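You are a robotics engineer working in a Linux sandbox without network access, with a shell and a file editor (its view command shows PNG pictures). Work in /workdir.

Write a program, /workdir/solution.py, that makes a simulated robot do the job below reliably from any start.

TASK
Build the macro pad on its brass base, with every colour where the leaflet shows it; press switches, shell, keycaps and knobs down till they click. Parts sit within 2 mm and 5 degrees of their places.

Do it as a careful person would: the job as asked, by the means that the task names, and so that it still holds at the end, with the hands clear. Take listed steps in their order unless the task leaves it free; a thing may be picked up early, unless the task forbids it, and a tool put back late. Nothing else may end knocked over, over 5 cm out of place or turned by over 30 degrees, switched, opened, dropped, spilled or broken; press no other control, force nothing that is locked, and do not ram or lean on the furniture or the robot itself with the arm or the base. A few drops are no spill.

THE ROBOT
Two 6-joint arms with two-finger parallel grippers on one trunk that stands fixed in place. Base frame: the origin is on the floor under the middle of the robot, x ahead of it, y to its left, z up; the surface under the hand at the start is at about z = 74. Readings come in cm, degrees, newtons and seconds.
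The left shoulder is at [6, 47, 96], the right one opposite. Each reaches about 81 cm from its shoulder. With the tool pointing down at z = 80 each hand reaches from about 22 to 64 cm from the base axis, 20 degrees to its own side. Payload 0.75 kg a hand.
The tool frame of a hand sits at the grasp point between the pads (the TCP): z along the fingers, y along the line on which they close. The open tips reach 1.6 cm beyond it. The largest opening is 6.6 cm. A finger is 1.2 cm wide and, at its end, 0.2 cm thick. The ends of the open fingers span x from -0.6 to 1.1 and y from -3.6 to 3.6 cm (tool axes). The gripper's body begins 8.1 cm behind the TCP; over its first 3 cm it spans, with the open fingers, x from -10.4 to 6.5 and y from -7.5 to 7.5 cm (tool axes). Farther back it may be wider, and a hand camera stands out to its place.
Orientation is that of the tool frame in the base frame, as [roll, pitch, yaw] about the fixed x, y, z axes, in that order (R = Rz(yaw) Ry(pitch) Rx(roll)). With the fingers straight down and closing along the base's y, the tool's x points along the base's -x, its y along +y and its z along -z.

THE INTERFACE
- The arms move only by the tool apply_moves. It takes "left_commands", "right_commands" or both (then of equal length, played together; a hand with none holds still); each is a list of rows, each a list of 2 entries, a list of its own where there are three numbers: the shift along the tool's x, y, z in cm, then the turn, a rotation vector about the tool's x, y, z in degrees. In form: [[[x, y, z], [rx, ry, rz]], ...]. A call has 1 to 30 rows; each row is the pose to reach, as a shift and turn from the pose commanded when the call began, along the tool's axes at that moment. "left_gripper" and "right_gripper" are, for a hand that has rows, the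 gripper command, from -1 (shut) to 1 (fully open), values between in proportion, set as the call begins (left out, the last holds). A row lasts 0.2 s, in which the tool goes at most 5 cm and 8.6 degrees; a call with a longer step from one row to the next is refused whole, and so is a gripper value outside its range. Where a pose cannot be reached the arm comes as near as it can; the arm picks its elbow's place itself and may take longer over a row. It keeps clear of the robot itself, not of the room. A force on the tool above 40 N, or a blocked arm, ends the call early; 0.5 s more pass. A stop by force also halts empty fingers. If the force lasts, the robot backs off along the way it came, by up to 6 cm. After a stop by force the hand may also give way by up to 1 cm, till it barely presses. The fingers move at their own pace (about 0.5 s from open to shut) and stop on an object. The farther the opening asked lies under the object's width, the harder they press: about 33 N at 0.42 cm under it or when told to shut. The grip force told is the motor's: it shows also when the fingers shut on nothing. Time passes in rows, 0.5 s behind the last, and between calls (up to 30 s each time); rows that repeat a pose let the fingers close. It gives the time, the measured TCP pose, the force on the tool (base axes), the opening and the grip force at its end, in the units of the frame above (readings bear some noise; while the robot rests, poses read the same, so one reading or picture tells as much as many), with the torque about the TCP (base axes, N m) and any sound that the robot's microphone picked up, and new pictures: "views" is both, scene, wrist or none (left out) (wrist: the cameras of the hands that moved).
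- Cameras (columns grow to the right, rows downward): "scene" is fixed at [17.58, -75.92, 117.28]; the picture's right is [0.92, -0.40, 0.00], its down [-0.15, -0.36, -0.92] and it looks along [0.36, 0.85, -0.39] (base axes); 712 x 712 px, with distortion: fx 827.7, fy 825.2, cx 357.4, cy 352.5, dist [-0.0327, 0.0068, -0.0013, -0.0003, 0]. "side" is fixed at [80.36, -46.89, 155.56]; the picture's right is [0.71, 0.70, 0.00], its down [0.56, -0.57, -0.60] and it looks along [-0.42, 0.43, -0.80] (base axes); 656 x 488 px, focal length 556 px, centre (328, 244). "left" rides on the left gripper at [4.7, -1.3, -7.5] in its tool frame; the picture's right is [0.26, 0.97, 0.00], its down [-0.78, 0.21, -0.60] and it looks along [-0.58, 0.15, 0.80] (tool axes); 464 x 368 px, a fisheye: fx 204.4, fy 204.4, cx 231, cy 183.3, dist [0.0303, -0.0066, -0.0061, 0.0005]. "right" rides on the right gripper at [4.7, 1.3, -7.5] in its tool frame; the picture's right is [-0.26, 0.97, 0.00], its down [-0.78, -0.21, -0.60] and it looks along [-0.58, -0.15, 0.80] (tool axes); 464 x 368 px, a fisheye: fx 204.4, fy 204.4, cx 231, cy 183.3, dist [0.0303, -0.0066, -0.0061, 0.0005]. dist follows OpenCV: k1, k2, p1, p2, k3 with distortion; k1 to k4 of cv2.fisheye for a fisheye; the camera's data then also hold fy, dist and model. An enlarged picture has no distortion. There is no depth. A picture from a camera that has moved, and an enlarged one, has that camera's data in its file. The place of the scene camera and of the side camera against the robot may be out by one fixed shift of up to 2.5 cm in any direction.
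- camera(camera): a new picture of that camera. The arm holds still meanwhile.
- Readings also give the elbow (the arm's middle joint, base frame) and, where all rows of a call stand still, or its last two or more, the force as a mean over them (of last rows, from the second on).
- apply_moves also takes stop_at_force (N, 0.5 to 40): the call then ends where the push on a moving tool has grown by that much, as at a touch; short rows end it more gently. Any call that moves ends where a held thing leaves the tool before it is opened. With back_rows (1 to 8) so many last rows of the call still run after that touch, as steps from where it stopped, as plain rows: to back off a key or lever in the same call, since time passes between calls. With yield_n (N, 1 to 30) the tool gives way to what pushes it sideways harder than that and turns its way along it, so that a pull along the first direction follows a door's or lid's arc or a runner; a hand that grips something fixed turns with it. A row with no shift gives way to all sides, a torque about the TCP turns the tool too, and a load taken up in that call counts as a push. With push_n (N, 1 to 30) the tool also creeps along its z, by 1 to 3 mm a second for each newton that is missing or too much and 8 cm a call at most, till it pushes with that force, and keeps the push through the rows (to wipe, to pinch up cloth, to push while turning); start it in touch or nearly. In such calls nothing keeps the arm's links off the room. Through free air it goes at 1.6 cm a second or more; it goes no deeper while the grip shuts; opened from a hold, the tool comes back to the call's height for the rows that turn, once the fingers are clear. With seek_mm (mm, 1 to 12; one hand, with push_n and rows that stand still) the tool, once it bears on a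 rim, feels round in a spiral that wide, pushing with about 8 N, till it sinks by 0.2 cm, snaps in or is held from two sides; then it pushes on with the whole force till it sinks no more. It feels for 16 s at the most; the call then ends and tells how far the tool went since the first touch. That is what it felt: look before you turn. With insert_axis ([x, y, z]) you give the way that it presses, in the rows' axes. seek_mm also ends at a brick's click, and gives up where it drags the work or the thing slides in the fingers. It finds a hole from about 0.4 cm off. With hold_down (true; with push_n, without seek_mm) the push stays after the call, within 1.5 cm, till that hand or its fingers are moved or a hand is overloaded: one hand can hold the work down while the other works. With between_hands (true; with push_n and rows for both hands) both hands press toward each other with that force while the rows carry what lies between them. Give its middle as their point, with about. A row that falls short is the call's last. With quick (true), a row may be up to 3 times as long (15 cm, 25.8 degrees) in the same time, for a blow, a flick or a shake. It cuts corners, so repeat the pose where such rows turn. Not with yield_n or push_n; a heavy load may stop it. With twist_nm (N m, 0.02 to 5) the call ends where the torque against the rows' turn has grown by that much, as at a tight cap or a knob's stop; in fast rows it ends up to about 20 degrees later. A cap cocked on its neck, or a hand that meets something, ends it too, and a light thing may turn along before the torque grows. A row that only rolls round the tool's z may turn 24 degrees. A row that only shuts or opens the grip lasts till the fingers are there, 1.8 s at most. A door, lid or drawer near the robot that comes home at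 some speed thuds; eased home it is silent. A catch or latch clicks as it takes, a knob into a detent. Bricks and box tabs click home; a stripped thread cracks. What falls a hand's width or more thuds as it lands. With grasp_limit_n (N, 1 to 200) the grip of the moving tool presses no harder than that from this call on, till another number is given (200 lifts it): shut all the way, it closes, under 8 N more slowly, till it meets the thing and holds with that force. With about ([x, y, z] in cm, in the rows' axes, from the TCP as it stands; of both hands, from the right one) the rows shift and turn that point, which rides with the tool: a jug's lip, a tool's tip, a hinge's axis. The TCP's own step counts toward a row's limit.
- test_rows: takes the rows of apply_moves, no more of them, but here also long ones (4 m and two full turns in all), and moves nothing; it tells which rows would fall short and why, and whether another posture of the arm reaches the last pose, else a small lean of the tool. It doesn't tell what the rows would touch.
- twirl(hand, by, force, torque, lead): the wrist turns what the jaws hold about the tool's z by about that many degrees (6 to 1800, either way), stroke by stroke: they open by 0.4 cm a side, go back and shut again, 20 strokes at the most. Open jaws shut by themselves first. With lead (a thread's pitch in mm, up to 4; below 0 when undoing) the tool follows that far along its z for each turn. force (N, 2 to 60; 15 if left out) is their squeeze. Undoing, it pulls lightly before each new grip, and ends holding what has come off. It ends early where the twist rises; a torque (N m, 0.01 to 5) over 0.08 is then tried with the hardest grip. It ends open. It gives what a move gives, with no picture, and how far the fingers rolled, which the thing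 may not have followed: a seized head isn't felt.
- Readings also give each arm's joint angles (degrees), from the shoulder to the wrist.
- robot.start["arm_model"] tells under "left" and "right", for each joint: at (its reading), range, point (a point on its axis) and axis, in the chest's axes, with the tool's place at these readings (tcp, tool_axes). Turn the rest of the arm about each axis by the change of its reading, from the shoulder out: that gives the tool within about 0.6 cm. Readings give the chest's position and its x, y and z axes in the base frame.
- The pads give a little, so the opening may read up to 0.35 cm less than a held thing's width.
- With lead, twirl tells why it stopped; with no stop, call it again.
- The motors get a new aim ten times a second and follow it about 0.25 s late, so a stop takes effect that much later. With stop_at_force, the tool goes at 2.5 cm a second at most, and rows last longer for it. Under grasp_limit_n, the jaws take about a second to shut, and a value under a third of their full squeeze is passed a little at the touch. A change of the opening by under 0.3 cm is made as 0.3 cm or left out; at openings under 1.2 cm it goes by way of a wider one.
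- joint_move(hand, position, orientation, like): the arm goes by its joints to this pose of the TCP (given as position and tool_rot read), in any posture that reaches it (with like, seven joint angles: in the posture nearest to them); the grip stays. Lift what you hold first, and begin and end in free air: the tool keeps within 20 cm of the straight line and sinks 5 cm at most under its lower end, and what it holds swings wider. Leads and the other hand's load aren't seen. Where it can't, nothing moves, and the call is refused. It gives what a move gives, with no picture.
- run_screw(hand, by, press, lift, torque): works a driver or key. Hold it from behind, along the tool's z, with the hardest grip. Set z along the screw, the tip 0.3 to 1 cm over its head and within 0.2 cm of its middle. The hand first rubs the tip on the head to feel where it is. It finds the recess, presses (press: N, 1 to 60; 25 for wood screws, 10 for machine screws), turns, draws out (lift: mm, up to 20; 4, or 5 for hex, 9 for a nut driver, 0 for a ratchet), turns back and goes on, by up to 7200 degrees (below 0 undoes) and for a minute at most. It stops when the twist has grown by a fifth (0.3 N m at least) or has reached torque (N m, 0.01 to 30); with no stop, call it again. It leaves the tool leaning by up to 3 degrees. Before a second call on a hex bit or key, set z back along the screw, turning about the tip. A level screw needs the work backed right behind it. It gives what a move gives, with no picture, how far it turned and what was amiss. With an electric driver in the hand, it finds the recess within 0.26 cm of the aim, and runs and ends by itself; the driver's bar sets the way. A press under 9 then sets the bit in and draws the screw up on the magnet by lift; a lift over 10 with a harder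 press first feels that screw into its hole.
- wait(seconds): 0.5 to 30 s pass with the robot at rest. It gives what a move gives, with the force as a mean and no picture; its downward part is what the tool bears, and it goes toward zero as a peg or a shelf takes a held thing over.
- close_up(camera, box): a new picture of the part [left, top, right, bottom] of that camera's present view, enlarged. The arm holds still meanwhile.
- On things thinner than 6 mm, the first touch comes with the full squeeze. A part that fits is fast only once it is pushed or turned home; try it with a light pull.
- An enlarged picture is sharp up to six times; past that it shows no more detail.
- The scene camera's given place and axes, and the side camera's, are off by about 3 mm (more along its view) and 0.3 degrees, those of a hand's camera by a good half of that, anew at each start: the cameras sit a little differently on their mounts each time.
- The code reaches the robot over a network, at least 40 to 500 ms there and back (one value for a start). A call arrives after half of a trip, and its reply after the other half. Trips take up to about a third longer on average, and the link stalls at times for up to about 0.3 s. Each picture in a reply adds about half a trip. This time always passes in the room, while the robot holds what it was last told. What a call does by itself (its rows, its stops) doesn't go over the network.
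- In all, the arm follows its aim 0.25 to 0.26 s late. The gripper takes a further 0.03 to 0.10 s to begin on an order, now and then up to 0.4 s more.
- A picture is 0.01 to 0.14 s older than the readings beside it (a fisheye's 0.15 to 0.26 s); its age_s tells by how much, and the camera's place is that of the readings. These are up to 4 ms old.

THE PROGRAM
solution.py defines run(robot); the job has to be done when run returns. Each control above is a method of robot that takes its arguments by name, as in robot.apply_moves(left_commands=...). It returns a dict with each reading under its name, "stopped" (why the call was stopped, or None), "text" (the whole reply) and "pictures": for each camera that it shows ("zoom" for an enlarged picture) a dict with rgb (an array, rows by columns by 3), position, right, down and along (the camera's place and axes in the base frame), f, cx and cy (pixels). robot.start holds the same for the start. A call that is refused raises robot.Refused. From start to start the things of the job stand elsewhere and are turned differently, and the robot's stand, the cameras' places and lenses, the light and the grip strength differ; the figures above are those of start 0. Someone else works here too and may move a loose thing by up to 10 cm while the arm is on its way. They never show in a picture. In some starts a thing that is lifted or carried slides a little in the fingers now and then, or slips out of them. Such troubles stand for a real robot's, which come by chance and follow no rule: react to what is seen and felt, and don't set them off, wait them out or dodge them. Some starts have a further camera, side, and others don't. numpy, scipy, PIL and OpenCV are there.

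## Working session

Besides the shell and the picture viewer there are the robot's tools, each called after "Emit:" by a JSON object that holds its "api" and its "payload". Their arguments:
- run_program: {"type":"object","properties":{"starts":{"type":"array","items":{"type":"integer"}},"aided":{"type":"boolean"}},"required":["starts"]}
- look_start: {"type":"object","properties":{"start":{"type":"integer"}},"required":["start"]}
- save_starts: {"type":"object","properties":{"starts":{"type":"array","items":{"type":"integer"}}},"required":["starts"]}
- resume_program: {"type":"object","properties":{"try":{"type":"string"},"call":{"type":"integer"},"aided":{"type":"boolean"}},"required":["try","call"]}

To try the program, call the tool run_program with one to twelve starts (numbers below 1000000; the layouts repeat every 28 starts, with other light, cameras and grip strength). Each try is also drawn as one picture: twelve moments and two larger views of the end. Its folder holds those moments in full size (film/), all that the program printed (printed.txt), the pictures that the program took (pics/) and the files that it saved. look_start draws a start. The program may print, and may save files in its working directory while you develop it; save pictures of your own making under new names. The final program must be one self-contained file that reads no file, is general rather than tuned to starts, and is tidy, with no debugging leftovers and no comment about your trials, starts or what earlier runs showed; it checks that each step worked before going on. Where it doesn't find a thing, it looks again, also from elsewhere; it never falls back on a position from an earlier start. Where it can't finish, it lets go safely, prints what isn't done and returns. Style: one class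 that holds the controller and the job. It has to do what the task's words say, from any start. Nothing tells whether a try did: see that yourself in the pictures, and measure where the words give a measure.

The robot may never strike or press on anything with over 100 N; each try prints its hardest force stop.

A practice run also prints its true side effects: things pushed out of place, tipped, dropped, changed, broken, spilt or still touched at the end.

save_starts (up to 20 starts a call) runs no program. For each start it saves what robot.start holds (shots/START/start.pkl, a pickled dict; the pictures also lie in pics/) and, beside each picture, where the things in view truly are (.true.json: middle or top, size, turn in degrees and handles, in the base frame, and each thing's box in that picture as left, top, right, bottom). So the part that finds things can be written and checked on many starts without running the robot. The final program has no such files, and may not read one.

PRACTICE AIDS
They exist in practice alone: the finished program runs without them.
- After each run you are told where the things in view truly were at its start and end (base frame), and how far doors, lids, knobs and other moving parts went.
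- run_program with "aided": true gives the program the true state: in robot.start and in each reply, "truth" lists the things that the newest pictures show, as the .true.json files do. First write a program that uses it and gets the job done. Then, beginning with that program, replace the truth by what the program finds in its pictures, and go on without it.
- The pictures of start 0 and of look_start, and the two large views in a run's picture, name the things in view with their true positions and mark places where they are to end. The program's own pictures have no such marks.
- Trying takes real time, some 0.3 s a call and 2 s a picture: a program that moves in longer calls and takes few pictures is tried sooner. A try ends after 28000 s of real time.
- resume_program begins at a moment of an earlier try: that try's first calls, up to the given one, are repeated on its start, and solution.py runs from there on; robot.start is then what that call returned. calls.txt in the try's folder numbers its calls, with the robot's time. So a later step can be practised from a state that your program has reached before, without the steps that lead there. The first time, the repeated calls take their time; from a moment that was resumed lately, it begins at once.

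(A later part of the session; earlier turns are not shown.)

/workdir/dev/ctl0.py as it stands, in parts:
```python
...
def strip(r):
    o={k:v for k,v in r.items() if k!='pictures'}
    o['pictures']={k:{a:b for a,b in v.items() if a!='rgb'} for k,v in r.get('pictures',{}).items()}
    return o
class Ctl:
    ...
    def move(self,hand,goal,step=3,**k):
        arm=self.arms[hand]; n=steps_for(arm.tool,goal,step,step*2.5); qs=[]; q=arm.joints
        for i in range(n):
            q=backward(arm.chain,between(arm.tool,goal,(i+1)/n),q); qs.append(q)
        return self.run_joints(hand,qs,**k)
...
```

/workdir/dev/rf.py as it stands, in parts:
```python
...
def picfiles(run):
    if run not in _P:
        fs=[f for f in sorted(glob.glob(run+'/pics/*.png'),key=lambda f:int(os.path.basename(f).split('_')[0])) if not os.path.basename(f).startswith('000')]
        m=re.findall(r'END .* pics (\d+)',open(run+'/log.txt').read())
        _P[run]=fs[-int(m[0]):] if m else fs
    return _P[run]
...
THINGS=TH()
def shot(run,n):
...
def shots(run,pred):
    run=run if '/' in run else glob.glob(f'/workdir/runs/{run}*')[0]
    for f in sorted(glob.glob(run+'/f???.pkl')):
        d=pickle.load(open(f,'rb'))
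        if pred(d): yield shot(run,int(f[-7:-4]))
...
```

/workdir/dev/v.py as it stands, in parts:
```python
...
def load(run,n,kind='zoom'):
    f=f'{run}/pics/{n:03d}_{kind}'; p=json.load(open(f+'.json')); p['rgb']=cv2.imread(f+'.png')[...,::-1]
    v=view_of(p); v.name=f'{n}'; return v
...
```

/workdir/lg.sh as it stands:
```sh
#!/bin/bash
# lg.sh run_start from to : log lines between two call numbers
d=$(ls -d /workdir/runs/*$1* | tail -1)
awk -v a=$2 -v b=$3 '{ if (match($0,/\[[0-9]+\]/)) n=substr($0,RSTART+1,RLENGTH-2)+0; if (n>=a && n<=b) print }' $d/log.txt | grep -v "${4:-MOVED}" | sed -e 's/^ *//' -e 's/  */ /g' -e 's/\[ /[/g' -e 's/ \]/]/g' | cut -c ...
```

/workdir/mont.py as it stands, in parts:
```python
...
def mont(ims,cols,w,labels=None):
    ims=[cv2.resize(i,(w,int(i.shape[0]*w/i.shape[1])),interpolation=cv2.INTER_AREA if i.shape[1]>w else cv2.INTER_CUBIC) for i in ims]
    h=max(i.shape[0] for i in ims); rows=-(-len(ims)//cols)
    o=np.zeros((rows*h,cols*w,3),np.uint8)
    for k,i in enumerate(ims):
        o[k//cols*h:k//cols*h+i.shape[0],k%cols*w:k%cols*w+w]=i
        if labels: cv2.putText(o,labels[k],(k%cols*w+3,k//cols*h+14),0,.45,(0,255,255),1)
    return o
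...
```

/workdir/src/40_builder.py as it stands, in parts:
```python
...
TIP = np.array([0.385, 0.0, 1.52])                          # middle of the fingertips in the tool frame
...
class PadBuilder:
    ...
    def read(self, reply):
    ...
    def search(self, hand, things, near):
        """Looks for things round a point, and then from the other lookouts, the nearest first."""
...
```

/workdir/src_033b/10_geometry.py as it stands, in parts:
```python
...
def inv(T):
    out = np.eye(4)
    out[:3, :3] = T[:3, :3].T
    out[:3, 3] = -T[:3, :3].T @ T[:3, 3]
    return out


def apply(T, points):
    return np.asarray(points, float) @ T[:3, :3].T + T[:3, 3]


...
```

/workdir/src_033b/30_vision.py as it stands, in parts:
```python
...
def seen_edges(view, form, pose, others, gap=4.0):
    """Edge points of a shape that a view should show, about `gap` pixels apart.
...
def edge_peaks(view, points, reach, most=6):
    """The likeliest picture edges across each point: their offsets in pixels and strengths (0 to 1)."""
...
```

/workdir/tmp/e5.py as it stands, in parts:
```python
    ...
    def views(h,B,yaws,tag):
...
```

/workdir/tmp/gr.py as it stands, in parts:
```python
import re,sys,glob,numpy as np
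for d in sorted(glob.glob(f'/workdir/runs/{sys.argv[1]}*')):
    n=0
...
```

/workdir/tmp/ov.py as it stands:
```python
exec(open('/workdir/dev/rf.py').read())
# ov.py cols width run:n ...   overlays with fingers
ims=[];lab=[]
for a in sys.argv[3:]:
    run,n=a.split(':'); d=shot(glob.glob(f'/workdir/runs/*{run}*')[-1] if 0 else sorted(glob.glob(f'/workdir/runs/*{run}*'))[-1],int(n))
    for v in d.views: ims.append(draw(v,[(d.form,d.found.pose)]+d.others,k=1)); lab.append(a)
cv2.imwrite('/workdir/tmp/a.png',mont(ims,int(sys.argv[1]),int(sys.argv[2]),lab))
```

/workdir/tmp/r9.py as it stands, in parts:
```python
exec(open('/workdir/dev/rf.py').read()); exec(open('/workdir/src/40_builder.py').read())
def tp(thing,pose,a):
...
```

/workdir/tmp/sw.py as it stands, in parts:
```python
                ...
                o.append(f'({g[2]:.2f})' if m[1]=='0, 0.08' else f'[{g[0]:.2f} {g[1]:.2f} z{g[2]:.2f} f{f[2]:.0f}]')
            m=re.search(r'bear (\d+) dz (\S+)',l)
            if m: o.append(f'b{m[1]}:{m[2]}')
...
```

```bash
cd /workdir && cat > tmp/ins.py <<'E'
# ins.py RUN kind : one line per insertion: pick z miss, tips depth in part frame, stall heights, outcome
import glob,re,sys,pickle,numpy as np
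exec(open('/workdir/dev/rf.py').read()); TIP=np.array([.385,0,1.52])
for run in sorted(glob.glob(f'/workdir/runs/{sys.argv[1]}*')):
    cur=None; out=[]
    for l in open(run+'/log.txt'):
        m=re.search(r'\[(\d+)\] > (seize|insert) (\w+) (\w+ \w+)',l)
        if m and m.group(2)=='seize': cur=m.group(4); zm=None
        if cur is None or sys.argv[2] not in cur: continue
        if m and m.group(2)=='insert': out.append(f'\n{run[-3:]} {m.group(1):>4} {cur[:9]:9} pick {zm}')
        if not out and 'lower' not in l: continue
        m=re.search(r'lower \d+ \(0, 0.08\) \[([^\]]*)\]',l)
        if m: zm=m.group(1).split()[2]
        if not out: continue
        m=re.search(r' v(\d+) measure_grip',l)
        if m:
            d=pickle.load(open(f'{run}/f{int(m.group(1)):03d}.pkl','rb')); tips=apply(inv(d['found'].pose)@d['others'][0],TIP)[2]; sc=d['found'].score
        m=re.search(r'lower \d+ \(0\.\d+, 0.2, 0.5\) \[([^\]]*)\]',l)
        if m:
            v=[float(x) for x in m.group(1).split()]
            out.append((f' tips {tips:.2f} s{sc:.2f}' if out[-1][0]=='\n' else '')+f' h{v[2]:.2f}')
        m=re.search(r'bear (\d+) dz (\S+)',l)
        if m: out.append(f' b{m.group(1)}:{m.group(2)}')
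        if 'SOUND' in l: out.append(' SNAP')
        if '> tap' in l: out.append(' tap')
        if 'SITS' in l: out.append(' '+re.sub(r'\s+',' ',l.strip()[5:]).replace('[ ','[').replace(' ]',']'))
        if 'TROUBLE' in l: out.append(' !'+l.split(': ',1)[1].strip()[-22:])
    print(''.join(out),end='')
print()
E
python3 tmp/ins.py 034 plate | cut -c1-190; python3 tmp/ins.py 034 board | cut -c1-150
```

```text
169  174 silver pl pick 0.04 tips -0.08 s0.68 h0.65 h0.17 b8:-0.07 True [0. 0. 0.04 -0.] 0
170  182 silver pl pick -0.18 tips -0.38 s0.84 h0.25 b8:-0.01 True [0.1 -0. 0.04 0.] 0
175  133 silver pl pick -0.05 tips -0.23 s0.67 h0.18 b8:-0.01 True [0. 0. 0.04 1.] 0
177  135 silver pl pick -0.62 tips -0.79 s0.78 h0.69 h0.66 h0.65 !t slide into its place
177  170 silver pl pick -0.62 !ase isn't where it was ! is nowhere to be seen ! is nowhere to be seen ! is nowhere to be seen ! is nowhere to be seen ! is nowhere to be seen ! is nowhere to 
180  134 silver pl pick -0.6 tips -0.76 s0.62 h0.74 h0.74 h0.72 !t slide into its place
180  164 silver pl pick -0.6 tips -0.76 s0.63 h0.77 h0.75 h0.74 !t slide into its place
180  226 silver pl pick 0.16 tips 0.04 s0.64 h0.03 b8:-0.05 True [-0.1 0. 0.04 -0.] 0
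182  159 silver pl pick 0.04 tips -0.15 s0.77 h0.70 h0.27 b8:-0.01 False [0. 0.1 0.04 -1.] 2 !esn't lie in its place False [0. 0.1 0.04 -1.] 2
182  220 silver pl pick -0.15 tips -0.29 s0.77 h0.46 h0.43 h0.42 !t slide into its place True [0. 0. 0.04 -0.] 0
186  167 silver pl pick -0.04 tips -0.21 s0.76 h0.22 b8:-0.01 True [0.1 0.1 0.04 -1.] 2
187  286 silver pl pick 0.07 tips -0.17 s0.66 h0.28 b8:-0.01 True [0. 0. 0.04 -0.] 0
191  165 silver pl pick 0.03 tips -0.22 s0.77 h0.54 h0.49 h0.35 b8:-0.01 False [-0.09 0.11 0.04 1.] 3 !esn't lie in its place False [-0.09 0.11 0.04 1.] 3
191  229 silver pl pick -0.07 tips -0.28 s0.78 h0.44 h0.26 b8:0.00 True [-0.01 -0.1 0.04 -1.] 0
192  179 silver pl pick -0.02 !s now the measured one
192  208 silver pl pick -0.15 tips 0.09 s0.76 h1.60 h1.30 h0.10 b8:-0.04 False [-1.61 0.57 -0.26 2.] 11 !esn't lie in its place
194  257 silver pl pick -0.16 tips -0.38 s0.76 h0.72 h0.71 h0.71 !t slide into its place
194  295 silver pl pick -0.16 tips -0.39 s0.76 h0.48 h0.45 h0.44 !t slide into its place
194  362 silver pl pick -0.25 tips -0.44 s0.76 h0.49 h0.45 h0.43 !t slide into its place
194  399 silver pl pick -0.25 tips -0.45 s0.75 h0.48 h0.43 h0.43 !t slide into its place
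194  465 silver pl pick -0.05 tips -0.24 s0.76 h0.60 h0.44 h0.42 !t slide into its place
194  498 silver pl pick -0.05 tips -0.43 s0.73 h0.54 h0.44 h0.39 b8:0.00 False [-0.01 0.2 0.04 2.] 3 !esn't lie in its place
195  171 silver pl pick 0.03 tips -0.12 s0.72 h0.60 h0.45 h0.32 b8:-0.14 False [0. 0.3 -0.06 -1.] 14 !esn't lie in its place False [0. 0.3 -0.06 -1.] 14
195  235 silver pl pick 0.06 tips 0.22 s0.73 h0.06 b8:-0.06 True [0. 0. 0.04 0.] 0

169   92 green boa pick 0.08 tips -0.24 s0.77 h-0.02 b8:-0.02 True [0. 0.1 0. -0.] 0
170   95 green boa pick 0.03 tips -0.36 s0.81 h0.05 b8:-0.07 True [0. 0. 0. 0.] 0
175   80 green boa pick 0.06 tips -0.29 s0.77 h0.06 b8:-0.07 True [-0. 0.1 0. 1.] 0
177   85 green boa pick -0.05 tips -0.45 s0.80 h0.10 b8:-0.01 True [0.1 0. 0. 0.] 0
180   81 green boa pick -0.01 tips -0.38 s0.73 h0.05 b8:-0.01 True [0. 0.1 0. -0.] 0
182   83 green boa pick -0.23 tips -0.52 s0.78 h0.41 h0.35 h0.27 b8:0.00 True [0. 0. 0. -0.] 0
186   96 green boa pick -0.06 tips -0.38 s0.79 h0.02 b8:-0.04 True [0.1 -0. 0. -0.] 0
187   94 green boa pick -0.39 tips -0.75 s0.73 h0.47 h0.47 h0.46 !t slide into its place
187  129 green boa pick -0.39 tips -0.75 s0.73 h0.46 h0.46 h0.46 !t slide into its place
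187  198 green boa pick -0.12 tips -0.56 s0.74 h0.26 b8:-0.01 True [0. 0. 0. -0.] 0
191   86 green boa pick -0.26 tips -0.67 s0.78 h0.25 b8:0.00 True [0. 0. 0. -0.] 0
192   91 green boa pick -0.1 tips -0.09 s0.76 h0.04 b8:-0.01 True [0.1 0. 0. 0.] 0
194   85 green boa pick -0.38 tips -0.75 s0.78 h0.36 h0.35 h0.35 !t slide into its place
194  122 green boa pick -0.38 tips -0.75 s0.78 h0.37 h0.36 h0.36 !t slide into its place
194  187 green boa pick 0.06 tips -0.32 s0.76 h0.05 b8:0.00 True [0. 0. 0. -0.] 0
195   86 green boa pick -0.07 tips -0.43 s0.77 h0.06 b8:-0.01 True [0.1 0. 0. 0.] 0
```

```bash
cd /workdir && sed -i "s/ and not (L\[i+2\]\['name'\]=='brass base' and L\[i+2\]\['ctx'\]=='measure') and / and L[i-1]['name']=='brass base' and /" tmp/r4.py && V=1 python3 -W ignore tmp/r4.py plate 034 | cut -c1-130; for k in board switch shell keycap knob; do python3 -W ignore tmp/r4.py $k 034; done; python3 tmp/ov.py 3 440 034_start194:69 034_start194:71 034_start194:72 034_start191:72
```

```text
169 079 silver plate [-0.1  -0.24 -0.12 -0.22] 0.68 0.83 e111 [0.07 0.01 0.06 0.38 0.34 0.04]
170 085 silver plate [ 0.04 -0.03 -0.08 -0.41] 0.84 0.68 e142 [0.06 0.01 0.05 0.37 0.3  0.05]
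182 055 silver plate [-0.15 -0.19 -0.16  1.  ] 0.77 0.93 e102 [0.07 0.01 0.07 0.38 0.36 0.05]
182 070 silver plate [ 0.09  0.02  0.1  -0.11] 0.77 0.86 e88 [0.01 0.01 0.05 0.34 0.29 0.07]
186 071 silver plate [-0.15 -0.05 -0.17  0.94] 0.76 0.60 e133 [0.06 0.01 0.06 0.37 0.3  0.05]
191 072 silver plate [ 0.04 -0.01 -0.18  0.19] 0.78 0.69 e943 [0.   0.   0.01 0.16 0.08 0.03]
192 087 silver plate [ 1.17 -0.17 -0.3  -1.11] 0.76 0.89 e123 [0.12 0.02 0.09 0.54 0.41 0.05]
194 071 silver plate [-0.02 -0.06  0.15  0.26] 0.76 0.60 e130 [0.06 0.01 0.06 0.41 0.33 0.04]
194 073 silver plate [ 0.05  0.02 -0.06 -0.32] 0.74 0.77 e324 [0.01 0.01 0.02 0.21 0.18 0.09]
194 076 silver plate [ 0.03 -0.05  0.07 -0.17] 0.76 0.61 e135 [0.06 0.01 0.06 0.34 0.31 0.04]
194 087 silver plate [-0.07 -0.12 -0.   -0.13] 0.76 0.60 e129 [0.06 0.01 0.06 0.37 0.3  0.04]
194 089 silver plate [ 0.02  0.07 -0.01 -1.42] 0.72 0.52 e239 [0.01 0.01 0.02 0.27 0.18 0.08]
194 092 silver plate [-0.03  0.07 -0.16 -2.04] 0.75 0.58 e127 [0.06 0.01 0.06 0.36 0.3  0.04]
194 103 silver plate [ 0.29 -0.14 -0.21 -2.14] 0.76 0.57 e124 [0.07 0.01 0.07 0.43 0.36 0.05]
194 105 silver plate [ 0.2  -0.06 -0.75 -0.65] 0.73 0.63 e355 [0.02 0.01 0.03 0.3  0.19 0.06]
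194 108 silver plate [ 0.09 -0.23 -0.27 -0.96] 0.73 0.74 e115 [0.08 0.01 0.07 0.44 0.35 0.04]
195 079 silver plate [-0.22 -0.34 -0.05 -0.08] 0.72 0.90 e124 [0.07 0.01 0.06 0.42 0.33 0.04]
195 094 silver plate [-0.03 -0.08 -0.11  0.05] 0.73 0.55 e116 [0.05 0.01 0.05 0.34 0.28 0.04]
plate 18 median [ 0.02 -0.06 -0.11 -0.19] sd [0.29 0.11 0.19 0.84]
board 18 median [-0.   -0.   -0.05  0.01] sd [0.05 0.06 0.05 0.38]
switch 28 median [ 0.   -0.04 -0.07  0.23] sd [0.07 0.11 0.11 0.56]
shell 7 median [-0.06  0.   -0.08  0.02] sd [0.05 0.06 0.04 0.29]
keycap 36 median [-0.03 -0.02 -0.03  0.09] sd [0.08 0.08 0.05 0.54]
knob 14 median [-0.04  0.01 -0.07  1.09] sd [0.07 0.06 0.06 2.09]
```

View /workdir/tmp/a.png

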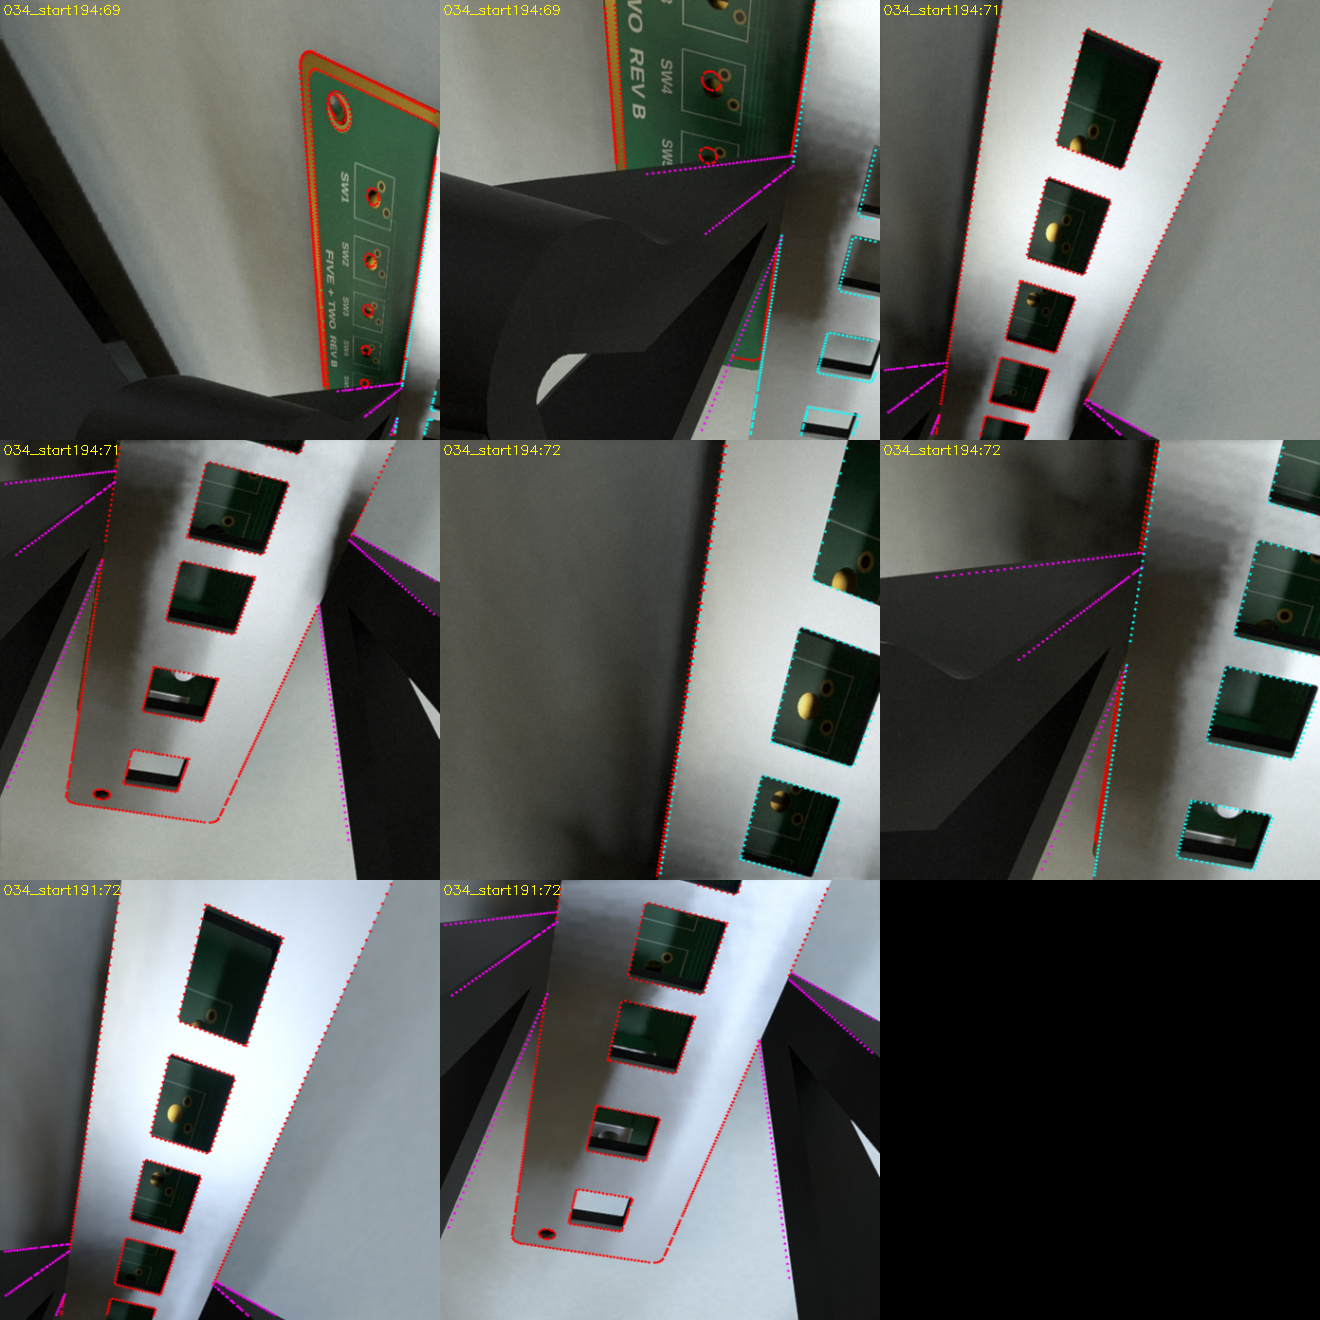

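```bash
cd /workdir && ./lg.sh 034_start192 170 290 "lower\|err \|look_out\|==" | cut -c1-135 | head -48
```

```text
grip 4.08 [-5.2 1.3 0.5]
[179] v77 measure_grip silver plate [61.45 37.04 76.77 1. 1.27 -91.47] d [0.05 -0.01 0.01 0.17 0.18 -0.07] 0.79 e534 0.1s 
[179] > insert left silver plate
STOPPED 181 stopped in row 13 (left hand): the held thing left the tool; the commanded pose is now the measured one
[181] TROUBLE in insert: stopped in row 13 (left hand): the held thing left the tool; the commanded pose is now the measured one
[181] > recover
[181] > let_go left
[186] > assemble silver plate
[186] > lies_ready left silver plate
[189] v78 confirm silver plate [49.02 14.29 73.52 0.57 0.14 89.54] d [0.21 0.32 -0.68 0.57 0.13 1.14] 0.68 e191 0.2s 
[189] v79 confirm silver plate [49.02 14.29 73.49 0.46 0.1 -90.49] d [0.22 0.32 -0.71 0.46 0.1 1.12] 0.86 e275 0.1s 
[189] > seize left silver plate hold [0. 0. 0.2 0. 0. 180.] cost 0.33
[193] v80 measure silver plate [49.29 14.18 73.45 1.02 -0.4 -89.99] d [0.22 -0.12 -0.13 0.57 -0.39 0.49] 0.82 e563 0.1s 
[193] v81 measure silver plate [49.29 14.18 73.45 1.03 -0.48 -89.99] d [0. -0. -0. 0.01 -0.09 0.] 0.82 e563 0.4s 
[198] v82 measure silver plate [49.28 14.17 73.58 0.51 -0.4 -90.17] d [0.01 0.03 0.02 -0.07 0.08 0.13] 0.81 e583 0.1s 
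grip 4.08 [0.8 1.6 1.6]
[208] v83 measure_grip silver plate [49.27 14.21 75.88 1.41 0.2 -90.41] d [0.13 -0.1 0.07 -0.06 -0.02 0.06] 0.71 e471 0.1s 
[208] > insert left silver plate
[213] v84 measure_grip silver plate [33.42 -1.66 79.24 -0.11 -0.29 -90.73] d [-0. 0. 0. 0.03 -0.02 0.01] 0.74 e490 0.1s 
[215] v85 measure brass base [28.79 -2.13 73.67 -2.68 0.63 -90.48] d [0.03 -0.5 -0.34 -2.68 0.65 0.33] 0.63 e417 0.2s 
[215] v86 measure brass base [28.77 -0.27 73.52 -3.09 1.47 -90.4] d [-0.02 1.87 -0.15 -0.41 0.84 0.04] 0.74 e483 0.4s 
[220] v87 measure_grip silver plate [28.83 -0.32 78.69 0.89 0.33 -90.22] d [0. -0. -0. -0.02 0.03 -0.01] 0.76 e509 0.1s 
[222] v88 measure brass base [28.93 -0.45 73.99 0. -0.03 -90.11] d [0.04 0. -0.01 0.01 -0.03 0.21] 0.89 e123 0.1s 
[229] > stir left
[232] > stir left
[237] bear 8 dz -0.04 [2.1 -5.2 18.7] 3.8
[237] > let_go left
[242] v89 measure brass base [28.86 -0.39 73.99 -0.12 -0.14 -91.06] d [-0.03 0.07 -0.01 -0.12 -0.14 -0.75] 0.23 e-40 0.4s NO
[244] v90 measure silver plate [29.33 -0.05 77.2 -5.21 4.67 -90.29] d [0.1 0.34 1.45 -5.42 4.58 -0.29] 0.77 e543 0.2s 
[244] v91 measure silver plate [29.33 -0.05 77.21 -5.2 4.98 -90.29] d [-0. 0. 0.01 0.02 0.31 -0.03] 0.78 e546 0.6s 
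SITS False [-1.61 0.57 -0.26 2.] 11
[244] TROUBLE in assemble: the silver plate doesn't lie in its place
[244] > recover
[248] > assemble silver plate
[248] > drag left brass base
[248] > seize left brass base hold [0. 0. 0.5 0. 0. 180.] cost -0.17
[252] v92 measure brass base [29.21 -0.67 74.09 -0.18 -0.36 -91.04] d [0.4 0.02 0.1 -0.18 -0.35 -0.72] 0.24 e-23 0.6s NO
[252] v93 measure brass base [29.29 0.8 74.63 -4.8 -0.62 -90.35] d [0.08 1.47 0.54 -4.62 -0.24 0.7] 0.40 e264 1.2s NO
[252] TROUBLE in seize: the brass base isn't where it was
[252] > recover
[254] > assemble silver plate
```

```bash
cd /workdir && ./lg.sh 034_start192 105 223 "look_out\|==\|lower\|grip" | grep -B1 "^err" | grep -v "^--" | paste - - | sed -e 's/measure //' -e 's/ d \[[^]]*\]//' | cut -c1-190; python3 tmp/ov.py 3 440 034_start192:85 034_start192:86 034_start192:82
```

```text
[107] v48 brass base [28.76 -1.7 73.99 -0.08 0.07 -89.76] 0.71 e175 0.1s 	err [-0.26 -0.28 0. 1.06] tilt 0.0/0 hand [-0.07 -0.07 -0.14 1.37 1.25 -0.96]
[120] v49 brass base [28.74 -1.78 74.07 -0.01 0.39 -90.04] 0.72 e888 0.1s 	err [-0.24 -0.28 0. 0.27] tilt 0.0/0 hand [-0.08 0.02 -0.21 1.68 1.12 -1.7]
[122] v51 green board [28.76 -1.69 75.51 -0.03 -0.25 -90.7] 0.79 e480 0.4s 	err [-0.23 -0.24 0.01 0.38] tilt 0.2/0 hand [-0.06 -0.03 -0.21 1.68 1.13 -1.62]
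[128] v53 black case tray [53.61 36.06 73.85 -1.88 -0.19 -90.07] 0.59 e108 0.5s 	err [-1.22 0.55 -0.01 -1.7] tilt 0.0/0 hand [0.07 -0. -0.22 3.38 1.82 -2.26]
[144] v55 black case tray [52.74 35.4 74.61 0.73 -0.25 -92.42] 0.66 e131 0.3s 	err [-1.11 -1.04 0.01 -1.04] tilt 0.0/0 hand [0.01 0.3 -0.75 2.61 1.81 -1.88]
[147] v57 confirm silver plate [61.29 37.1 74.46 0.7 0.64 -91.39] 0.77 e260 0.0s 	err [-0.46 0.59 -0.69 -0.38] tilt 0.8/0 hand [0.01 0.3 -0.72 2.6 1.67 -1.88]
[159] v73 confirm cream shell [42.63 33.84 74.79 0.71 0.31 -92.85] 0.87 e217 0.0s 	err [-0.46 0.49 -0.57 0.15] tilt 0.7/0 hand [0.01 0.3 -0.7 2.5 1.63 -1.88]
[163] v75 silver plate [61.74 36.99 74.64 1.17 0.07 -91.1] 0.80 e545 0.3s 	err [-0.16 0.48 -0.61 -0.32] tilt 0.8/0 hand [-0.09 0.32 -0.75 2.16 1.52 -2.09]
[169] v76 silver plate [61.63 36.96 74.62 0.77 0.1 -91.32] 0.80 e577 0.1s 	err [-0.15 0.47 -0.6 -0.4] tilt 0.7/0 hand [-0.07 0.33 -0.77 2.09 1.5 -2.17]
[189] v79 confirm silver plate [49.02 14.29 73.49 0.46 0.1 -90.49] 0.86 e275 0.1s 	err [-0.42 0.49 -0.42 -0.49] tilt 0.4/0 hand [-0.07 0.33 -0.69 2.15 1.4 -2.17]
[193] v81 silver plate [49.29 14.18 73.45 1.03 -0.48 -89.99] 0.82 e563 0.4s 	err [-0.23 0.34 -0.44 -0.3] tilt 0.7/0 hand [-0.1 0.33 -0.58 1.86 1.08 -2.46]
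[198] v82 silver plate [49.28 14.17 73.58 0.51 -0.4 -90.17] 0.81 e583 0.1s 	err [-0.2 0.37 -0.44 -0.37] tilt 0.9/0 hand [-0.08 0.32 -0.6 2.1 1.17 -2.62]
[215] v86 brass base [28.77 -0.27 73.52 -3.09 1.47 -90.4] 0.74 e483 0.4s 	err [-0.11 0.95 -0. 0.68] tilt 0.0/0 hand [-0.14 -0.21 -0.03 4.82 3.1 -2.5]
[222] v88 brass base [28.93 -0.45 73.99 0. -0.03 -90.11] 0.89 e123 0.1s 	err [-0.1 0.94 -0. 0.69] tilt 0.0/0 hand [-0.17 -0.23 -0.02 4.79 3.11 -2.65]
```

View /workdir/tmp/a.png

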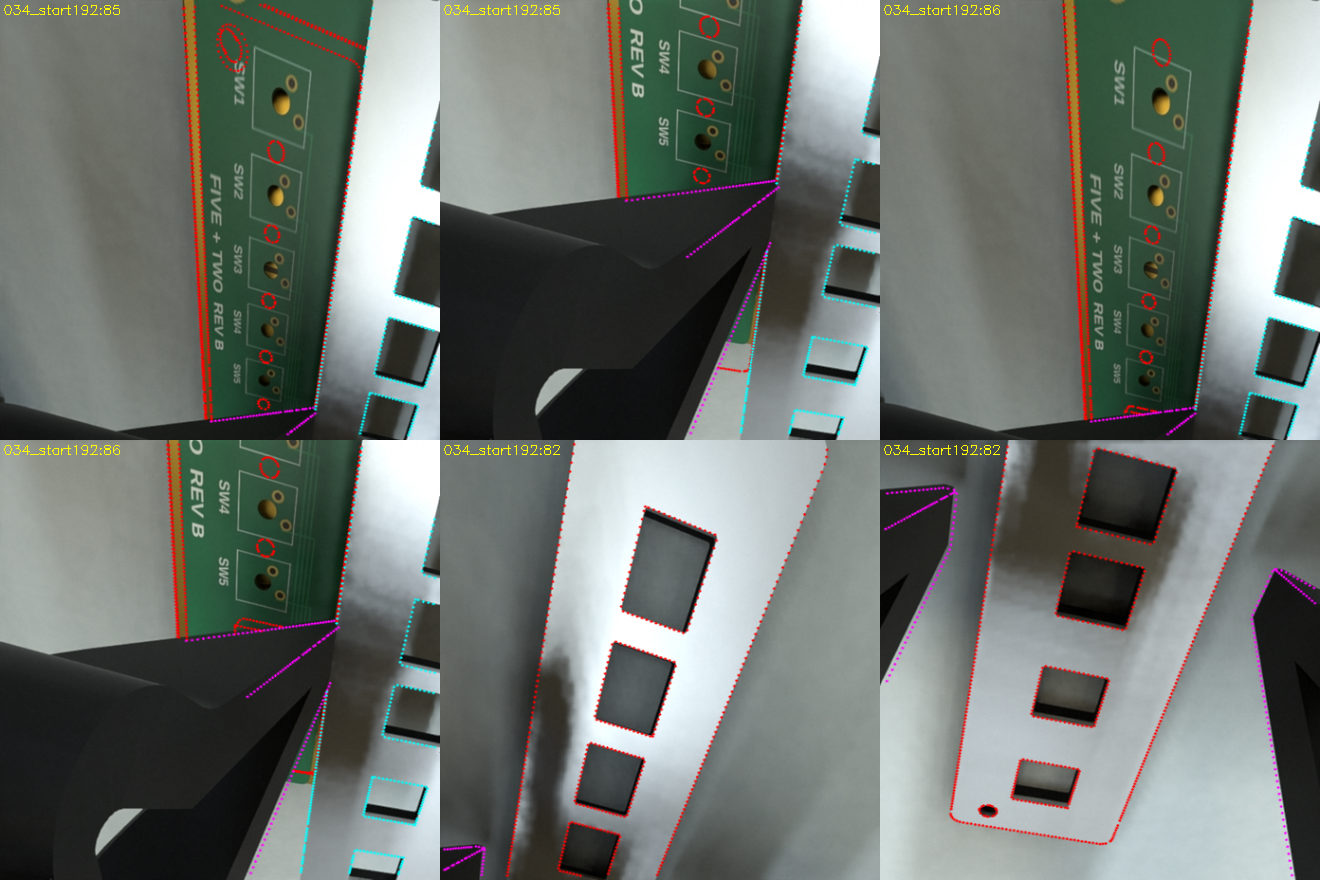

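```bash
cd /workdir
grep "white switch" runs/034_start169/log.txt | grep " v[0-9]" | sed -e 's/^ *//' -e 's/ \[ *[0-9][^]]*\] d \[[^]]*\]//' | head -14 | tr '\n' ';'; echo; grep "purple switch" runs/034_start186/log.txt | grep " v[0-9]" | sed -e 's/^ *//' -e 's/ \[ *[0-9][^]]*\] d \[[^]]*\]//' | head -12| tr '\n' ';'; python3 - <<'E'
import glob,pickle,numpy as np,collections
exec(open('/workdir/dev/rf.py').read())
S=collections.defaultdict(list)
for f in glob.glob('/workdir/runs/034*/f???.pkl'):
    d=pickle.load(open(f,'rb'))
    if d['ctx']!='confirm' and d['doubt'][3,3]!=16: S[d['name'],d['ctx']].append(d['found'].score)
for n in THINGS:
    print(f'{n:16}',*[f"{c} {len(S[n,c])} {np.percentile(S[n,c],[0,10,50]).round(2)}" for c in('measure','measure_grip') if S[n,c]])
E
```

```text
[37] v24 confirm white switch 0.52 e57 0.1s ;[293] v102 confirm white switch 0.55 e61 0.1s ;[527] v170 measure white switch 0.56 e146 0.1s ;[527] v171 measure white switch 0.55 e145 0.5s ;[532] v172 measure white switch 0.49 e133 0.1s ;[538] v173 measure_grip white switch 0.52 e154 0.1s ;[542] v174 measure_grip white switch 0.37 e69 0.3s NO;[542] v175 measure_grip white switch 0.37 e69 0.6s NO;[548] v176 measure_grip white switch 0.38 e72 0.2s NO;[548] v177 measure_grip white switch 0.38 e71 0.6s NO;[567] v178 confirm white switch 0.60 e75 0.1s ;[570] v179 measure white switch 0.57 e148 0.1s ;[570] v180 measure white switch 0.57 e149 0.4s ;[574] v181 measure white switch 0.50 e137 0.1s ;
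[48] v35 confirm purple switch 0.53 e55 0.1s ;[345] v116 confirm purple switch 0.54 e57 0.1s ;[409] v135 measure purple switch 0.44 e92 0.3s ;[409] v136 measure purple switch 0.44 e92 0.7s ;[413] v137 measure purple switch 0.40 e79 0.2s NO;[420] v138 confirm purple switch 0.58 e69 0.1s ;[423] v139 measure purple switch 0.44 e91 0.3s ;[423] v140 measure purple switch 0.44 e91 0.9s ;[427] v141 measure purple switch 0.39 e76 0.1s NO;[434] v142 confirm purple switch 0.60 e73 0.1s ;[437] v143 measure purple switch 0.44 e90 0.3s ;[437] v144 measure purple switch 0.45 e92 0.5s ;brass base       measure 664 [0.   0.59 0.66]
black case tray  measure 80 [0.48 0.64 0.75]
black key tray   measure 72 [0.62 0.77 0.81]
green board      measure 66 [0.71 0.73 0.77] measure_grip 46 [0.64 0.71 0.75]
silver plate     measure 91 [0.65 0.7  0.78] measure_grip 75 [0.62 0.64 0.74]
teal switch      measure 37 [0.4  0.47 0.55] measure_grip 44 [0.41 0.46 0.51]
orange switch    measure 31 [0.38 0.51 0.59] measure_grip 36 [0.41 0.43 0.5 ]
purple switch    measure 40 [0.3  0.4  0.49] measure_grip 40 [0.36 0.44 0.46]
pink switch      measure 24 [0.51 0.53 0.59] measure_grip 42 [0.4  0.41 0.46]
white switch     measure 27 [0.49 0.51 0.57] measure_grip 57 [0.36 0.37 0.45]
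cream shell      measure 35 [0.75 0.77 0.81] measure_grip 22 [0.68 0.72 0.75]
red keycap       measure 21 [0.77 0.78 0.82] measure_grip 22 [0.76 0.78 0.79]
yellow keycap    measure 21 [0.73 0.81 0.86] measure_grip 21 [0.69 0.73 0.81]
green keycap     measure 25 [0.44 0.74 0.79] measure_grip 24 [0.7  0.72 0.76]
blue keycap      measure 21 [0.73 0.79 0.83] measure_grip 21 [0.74 0.8  0.82]
grey keycap      measure 21 [0.54 0.58 0.65] measure_grip 23 [0.45 0.58 0.78]
gold knob        measure 21 [0.58 0.6  0.65] measure_grip 21 [0.54 0.58 0.61]
silver knob      measure 21 [0.56 0.59 0.62] measure_grip 21 [0.5  0.51 0.55]
```

```bash
cd /workdir && cat > tmp/ovc.py <<'E'
exec(open('/workdir/dev/rf.py').read())
# ovc.py cols width run:n ... cropped raw + overlay pairs
ims=[];lab=[]
for a in sys.argv[3:]:
    run,n=a.split(':'); d=shot(sorted(glob.glob(f'/workdir/runs/*{run}*'))[-1],int(n)); v=d.views[0]
    s=seen_edges(v,d.form,d.found.pose,d.others,2.); pl,st=edge_peaks(v,s,4,4); fo=(st*np.exp(-.5*(pl/1.2)**2)).max(1)
    k=3; im=cv2.resize(v.rgb[...,::-1],None,fx=k,fy=k,interpolation=cv2.INTER_CUBIC); raw=im.copy()
    for p,f in zip(s.pixels,fo): cv2.circle(im,tuple(np.round(((p+.5)*k-.5)*16).astype(int)),20,(0,255,0) if f>.35 else (0,0,255),-1,cv2.LINE_AA,4)
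    c=(s.pixels.min(0)+s.pixels.max(0))/2*k; w=int((np.ptp(s.pixels,axis=0).max()/2+12)*k)
    for x in (raw,im): ims.append(cv2.getRectSubPix(x,(2*w,2*w),tuple(np.round(c)+.5))); lab.append(f'{a} {d.found.score:.2f}')
cv2.imwrite('/workdir/tmp/a.png',mont(ims,int(sys.argv[1]),int(sys.argv[2]),lab))
E
python3 tmp/ovc.py 4 350 034_start169:174 034_start186:137 034_start169:172 034_start169:173
```

```text
(no output)
```

View /workdir/tmp/a.png

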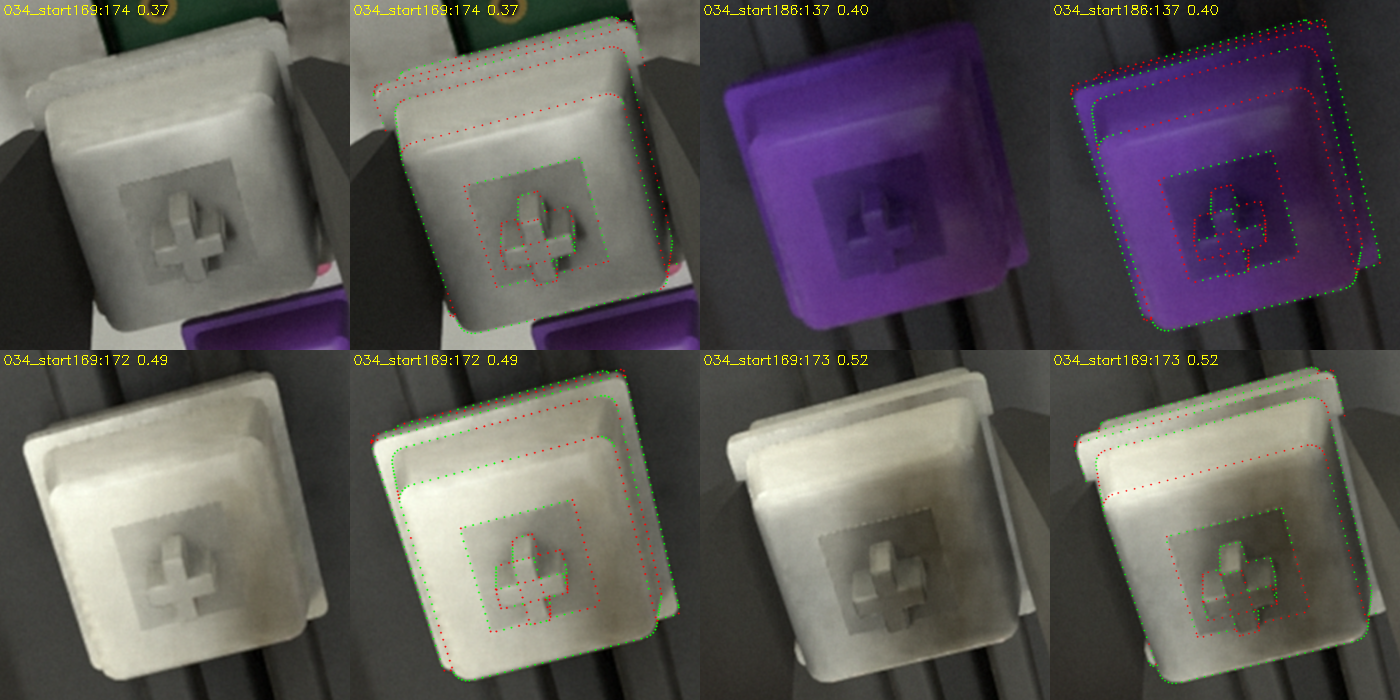

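```bash
cd /workdir && cat > tmp/eg.py <<'E'
exec(open('/workdir/dev/rf.py').read())
import collections
kind=sys.argv[1]; G=collections.defaultdict(list)
for run in sorted(glob.glob('/workdir/runs/034*'))[:8]:
    for d in shots(run,lambda d: kind in d['name'] and d['ctx']!='confirm' and d['doubt'][3,3]!=16 and d['found'].score>.35):
        for v in d.views:
            s=seen_edges(v,d.form,d.found.pose,d.others,4.)
            if not len(s.rows): continue
            pl,st=edge_peaks(v,s,5,4); like=st*np.exp(-.5*(pl/1.2)**2); fo=like.max(1); wide=st*np.exp(-.5*(pl/3)**2); off=np.take_along_axis(pl,wide.argmax(1)[:,None],1)[:,0]
            e=d.form.edges[s.rows]; out=np.sign((s.move[:,:2]*e[:,:2]).sum(1))
            for r,f,o,w,sg in zip(e,fo,off,wide.max(1),out):
                vert=abs(r[5])>.5; G[('v' if vert else 'h',round(r[2],2) if not vert else round(r[2]*2)/2,round(max(abs(r[0]),abs(r[1])),1) if r[2]>1.17 and kind=='switch' and not vert and max(abs(r[0]),abs(r[1]))>.25 else 0,d.ctx[-4:])].append((f,o*sg,w))
for k in sorted(G):
    a=np.array(G[k])
    if len(a)>150: print(k,len(a),f'hit {a[:,0].mean():.2f} wide {a[:,2].mean():.2f} off {np.average(a[:,1],weights=a[:,2]+1e-9):.2f}')
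E
python3 tmp/eg.py switch | sed -e 's/np.float64//g'
```

```text
('h', (0.15), 0, 'grip') 4839 hit 0.76 wide 0.81 off 0.31
('h', (0.15), 0, 'sure') 3375 hit 0.56 wide 0.72 off -0.68
('h', (0.5), 0, 'grip') 6049 hit 0.52 wide 0.58 off -0.24
('h', (0.5), 0, 'sure') 7666 hit 0.68 wide 0.78 off -0.14
('h', (0.61), 0, 'grip') 16571 hit 0.44 wide 0.51 off 0.08
('h', (0.61), 0, 'sure') 16827 hit 0.63 wide 0.70 off 0.33
('h', (1.12), 0, 'grip') 17490 hit 0.47 wide 0.58 off 0.14
('h', (1.12), 0, 'sure') 13029 hit 0.50 wide 0.61 off 0.17
('h', (1.18), 0, 'grip') 2597 hit 0.32 wide 0.37 off -0.25
('h', (1.18), 0, 'sure') 1798 hit 0.33 wide 0.39 off -0.29
('h', (1.18), (0.3), 'grip') 9253 hit 0.47 wide 0.55 off -0.54
('h', (1.18), (0.3), 'sure') 7118 hit 0.54 wide 0.63 off -0.65
('h', (1.52), 0, 'grip') 7816 hit 0.35 wide 0.43 off -0.52
('h', (1.52), 0, 'sure') 5583 hit 0.38 wide 0.45 off -0.49
('v', 0.5, 0, 'grip') 844 hit 0.42 wide 0.59 off -0.32
('v', 0.5, 0, 'sure') 539 hit 0.45 wide 0.55 off -0.47
('v', 1.0, 0, 'grip') 2050 hit 0.55 wide 0.66 off 0.20
('v', 1.0, 0, 'sure') 1049 hit 0.42 wide 0.49 off -0.05
('v', 1.5, 0, 'grip') 2815 hit 0.34 wide 0.51 off -0.79
('v', 1.5, 0, 'sure') 1376 hit 0.31 wide 0.46 off -0.90
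```

```bash
cd /workdir && python3 tmp/ins.py 034 switch > tmp/o.txt; grep -c . tmp/o.txt; grep "!\|False\|h.*h.*h" tmp/o.txt | grep -v "^169.*white" | sed -e 's/ pick / /' | cut -c1-175; python3 - <<'E'
import re,numpy as np
R=[]
for l in open('/workdir/tmp/o.txt'):
    m=re.search(r'tips (\S+) s\S+ h(\S+) (h?)',l)
    if m and not m.group(3): R.append((float(m.group(1)),float(m.group(2)),'True' in l.split('!')[0]))
R=np.array(R); print(len(R),'tips',np.percentile(R[:,0],[0,10,50,90,100]),'h',np.percentile(R[:,1],[0,10,50,90,100]),'h+tips',np.percentile(R[:,1]+R[:,0],[0,10,50,90,100]))
E
python3 tmp/ins.py 034 keycap > tmp/o2.txt;  python3 tmp/ins.py 034 knob >> tmp/o2.txt; python3 tmp/ins.py 034 shell >> tmp/o2.txt; grep -c . tmp/o2.txt; grep "!\|False\|h.* h.* h\|tap\|shell\|cream" tmp/o2.txt | sed -e 's/ pick / /' | cut -c1-175
```

```text
53
169  318 orange sw -0.04 tips 0.11 s0.50 h0.52 h0.35 False [0.09 -0.12 -0.16 -0.] 19 !esn't lie in its place False [0.09 -0.12 -0.16 -0.] 19
175  325 purple sw -0.06 tips 0.32 s0.49 h0.50 h0.35 False [-0.01 0.05 -0.16 1.] 21 !esn't lie in its place False [-0.01 0.05 -0.16 1.] 21
180  305 teal swit 0.03 tips 0.38 s0.52 h0.22 False [-0. 0.01 -0.16 -3.] 20 !esn't lie in its place False [-0. 0.01 -0.16 -3.] 20
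186  221 teal swit -0.27 tips 0.15 s0.50 h0.02 False [0.21 0.51 0.24 -2.] 0 !esn't lie in its place False [0.21 0.51 0.24 -2.] 0
186  363 orange sw -0.04 tips 0.34 s0.44 h0.46 h0.18 True [0.1 0.08 -0.16 -0.] 0 tap SNAP b8:-0.13 !tch isn't where it was !tch isn't where it was !tch isn't where it was !tch
191  282 teal swit -0.68 tips -0.26 s0.55 h0.63 h0.64 h0.64 !t slide into its place
191  310 teal swit -0.68 tips -0.26 s0.55 h0.64 h0.64 h0.63 !t slide into its place
36 tips [0.14  0.17  0.3   0.435 0.68 ] h [0.02  0.115 0.21  0.29  0.37 ] h+tips [0.17  0.425 0.495 0.645 0.86 ]
58
170  719 blue keyc 0.02 tips 0.43 s0.82 h0.29 b8:0.00 b14:-0.01 b20:-0.02 True [0.09 0.02 0.14 1.] 0 tap SNAP
175  586 red keyca -0. !ase isn't where it was
180  766 green key 0.03 tips 0.28 s0.77 h0.30 b8:-0.01 b14:-0.14 b20:-0.15 False [0.28 -0.36 -0.06 2.] 14 !esn't lie in its place False [0.28 -0.36 -0.06 2.] 14
182  788 grey keyc 0.03 tips 0.84 s0.51 h0.30 b8:0.00 b14:-0.03 b20:-0.07 True [-0.02 -0.02 0.14 2.] 0 tap SNAP b8:-0.09
170  546 cream she -0.01 tips 0.60 s0.75 h0.14 b8:-0.02 b14:-0.01 SNAP b20:-0.11 True [0. 0. 0.1 1.] 0
175  538 cream she -0.04 tips 0.65 s0.73 h0.17 b8:-0.03 SNAP b14:-0.10 True [0. 0. 0.1 0.] 0
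180  632 cream she 0. tips 0.69 s0.73 h0.12 b8:-0.06 SNAP b14:-0.10 True [0. 0. 0.1 -0.] 0
182  566 cream she -0.04 tips 0.62 s0.72 h0.15 b8:-0.05 SNAP b14:-0.09 True [0. 0. 0.1 -0.] 0
187  636 cream she -0.09 tips 0.52 s0.72 h0.22 b8:-0.06 SNAP b14:-0.12 True [0. 0. 0.1 -1.] 0
191  661 cream she 0.07 tips 0.67 s0.75 h0.19 b8:-0.02 SNAP b14:-0.10 True [0. 0. 0.1 -0.] 0
195  597 cream she 0. tips 0.65 s0.73 h0.10 b8:-0.04 SNAP b14:-0.10 True [0. 0. 0.1 0.] 0
```

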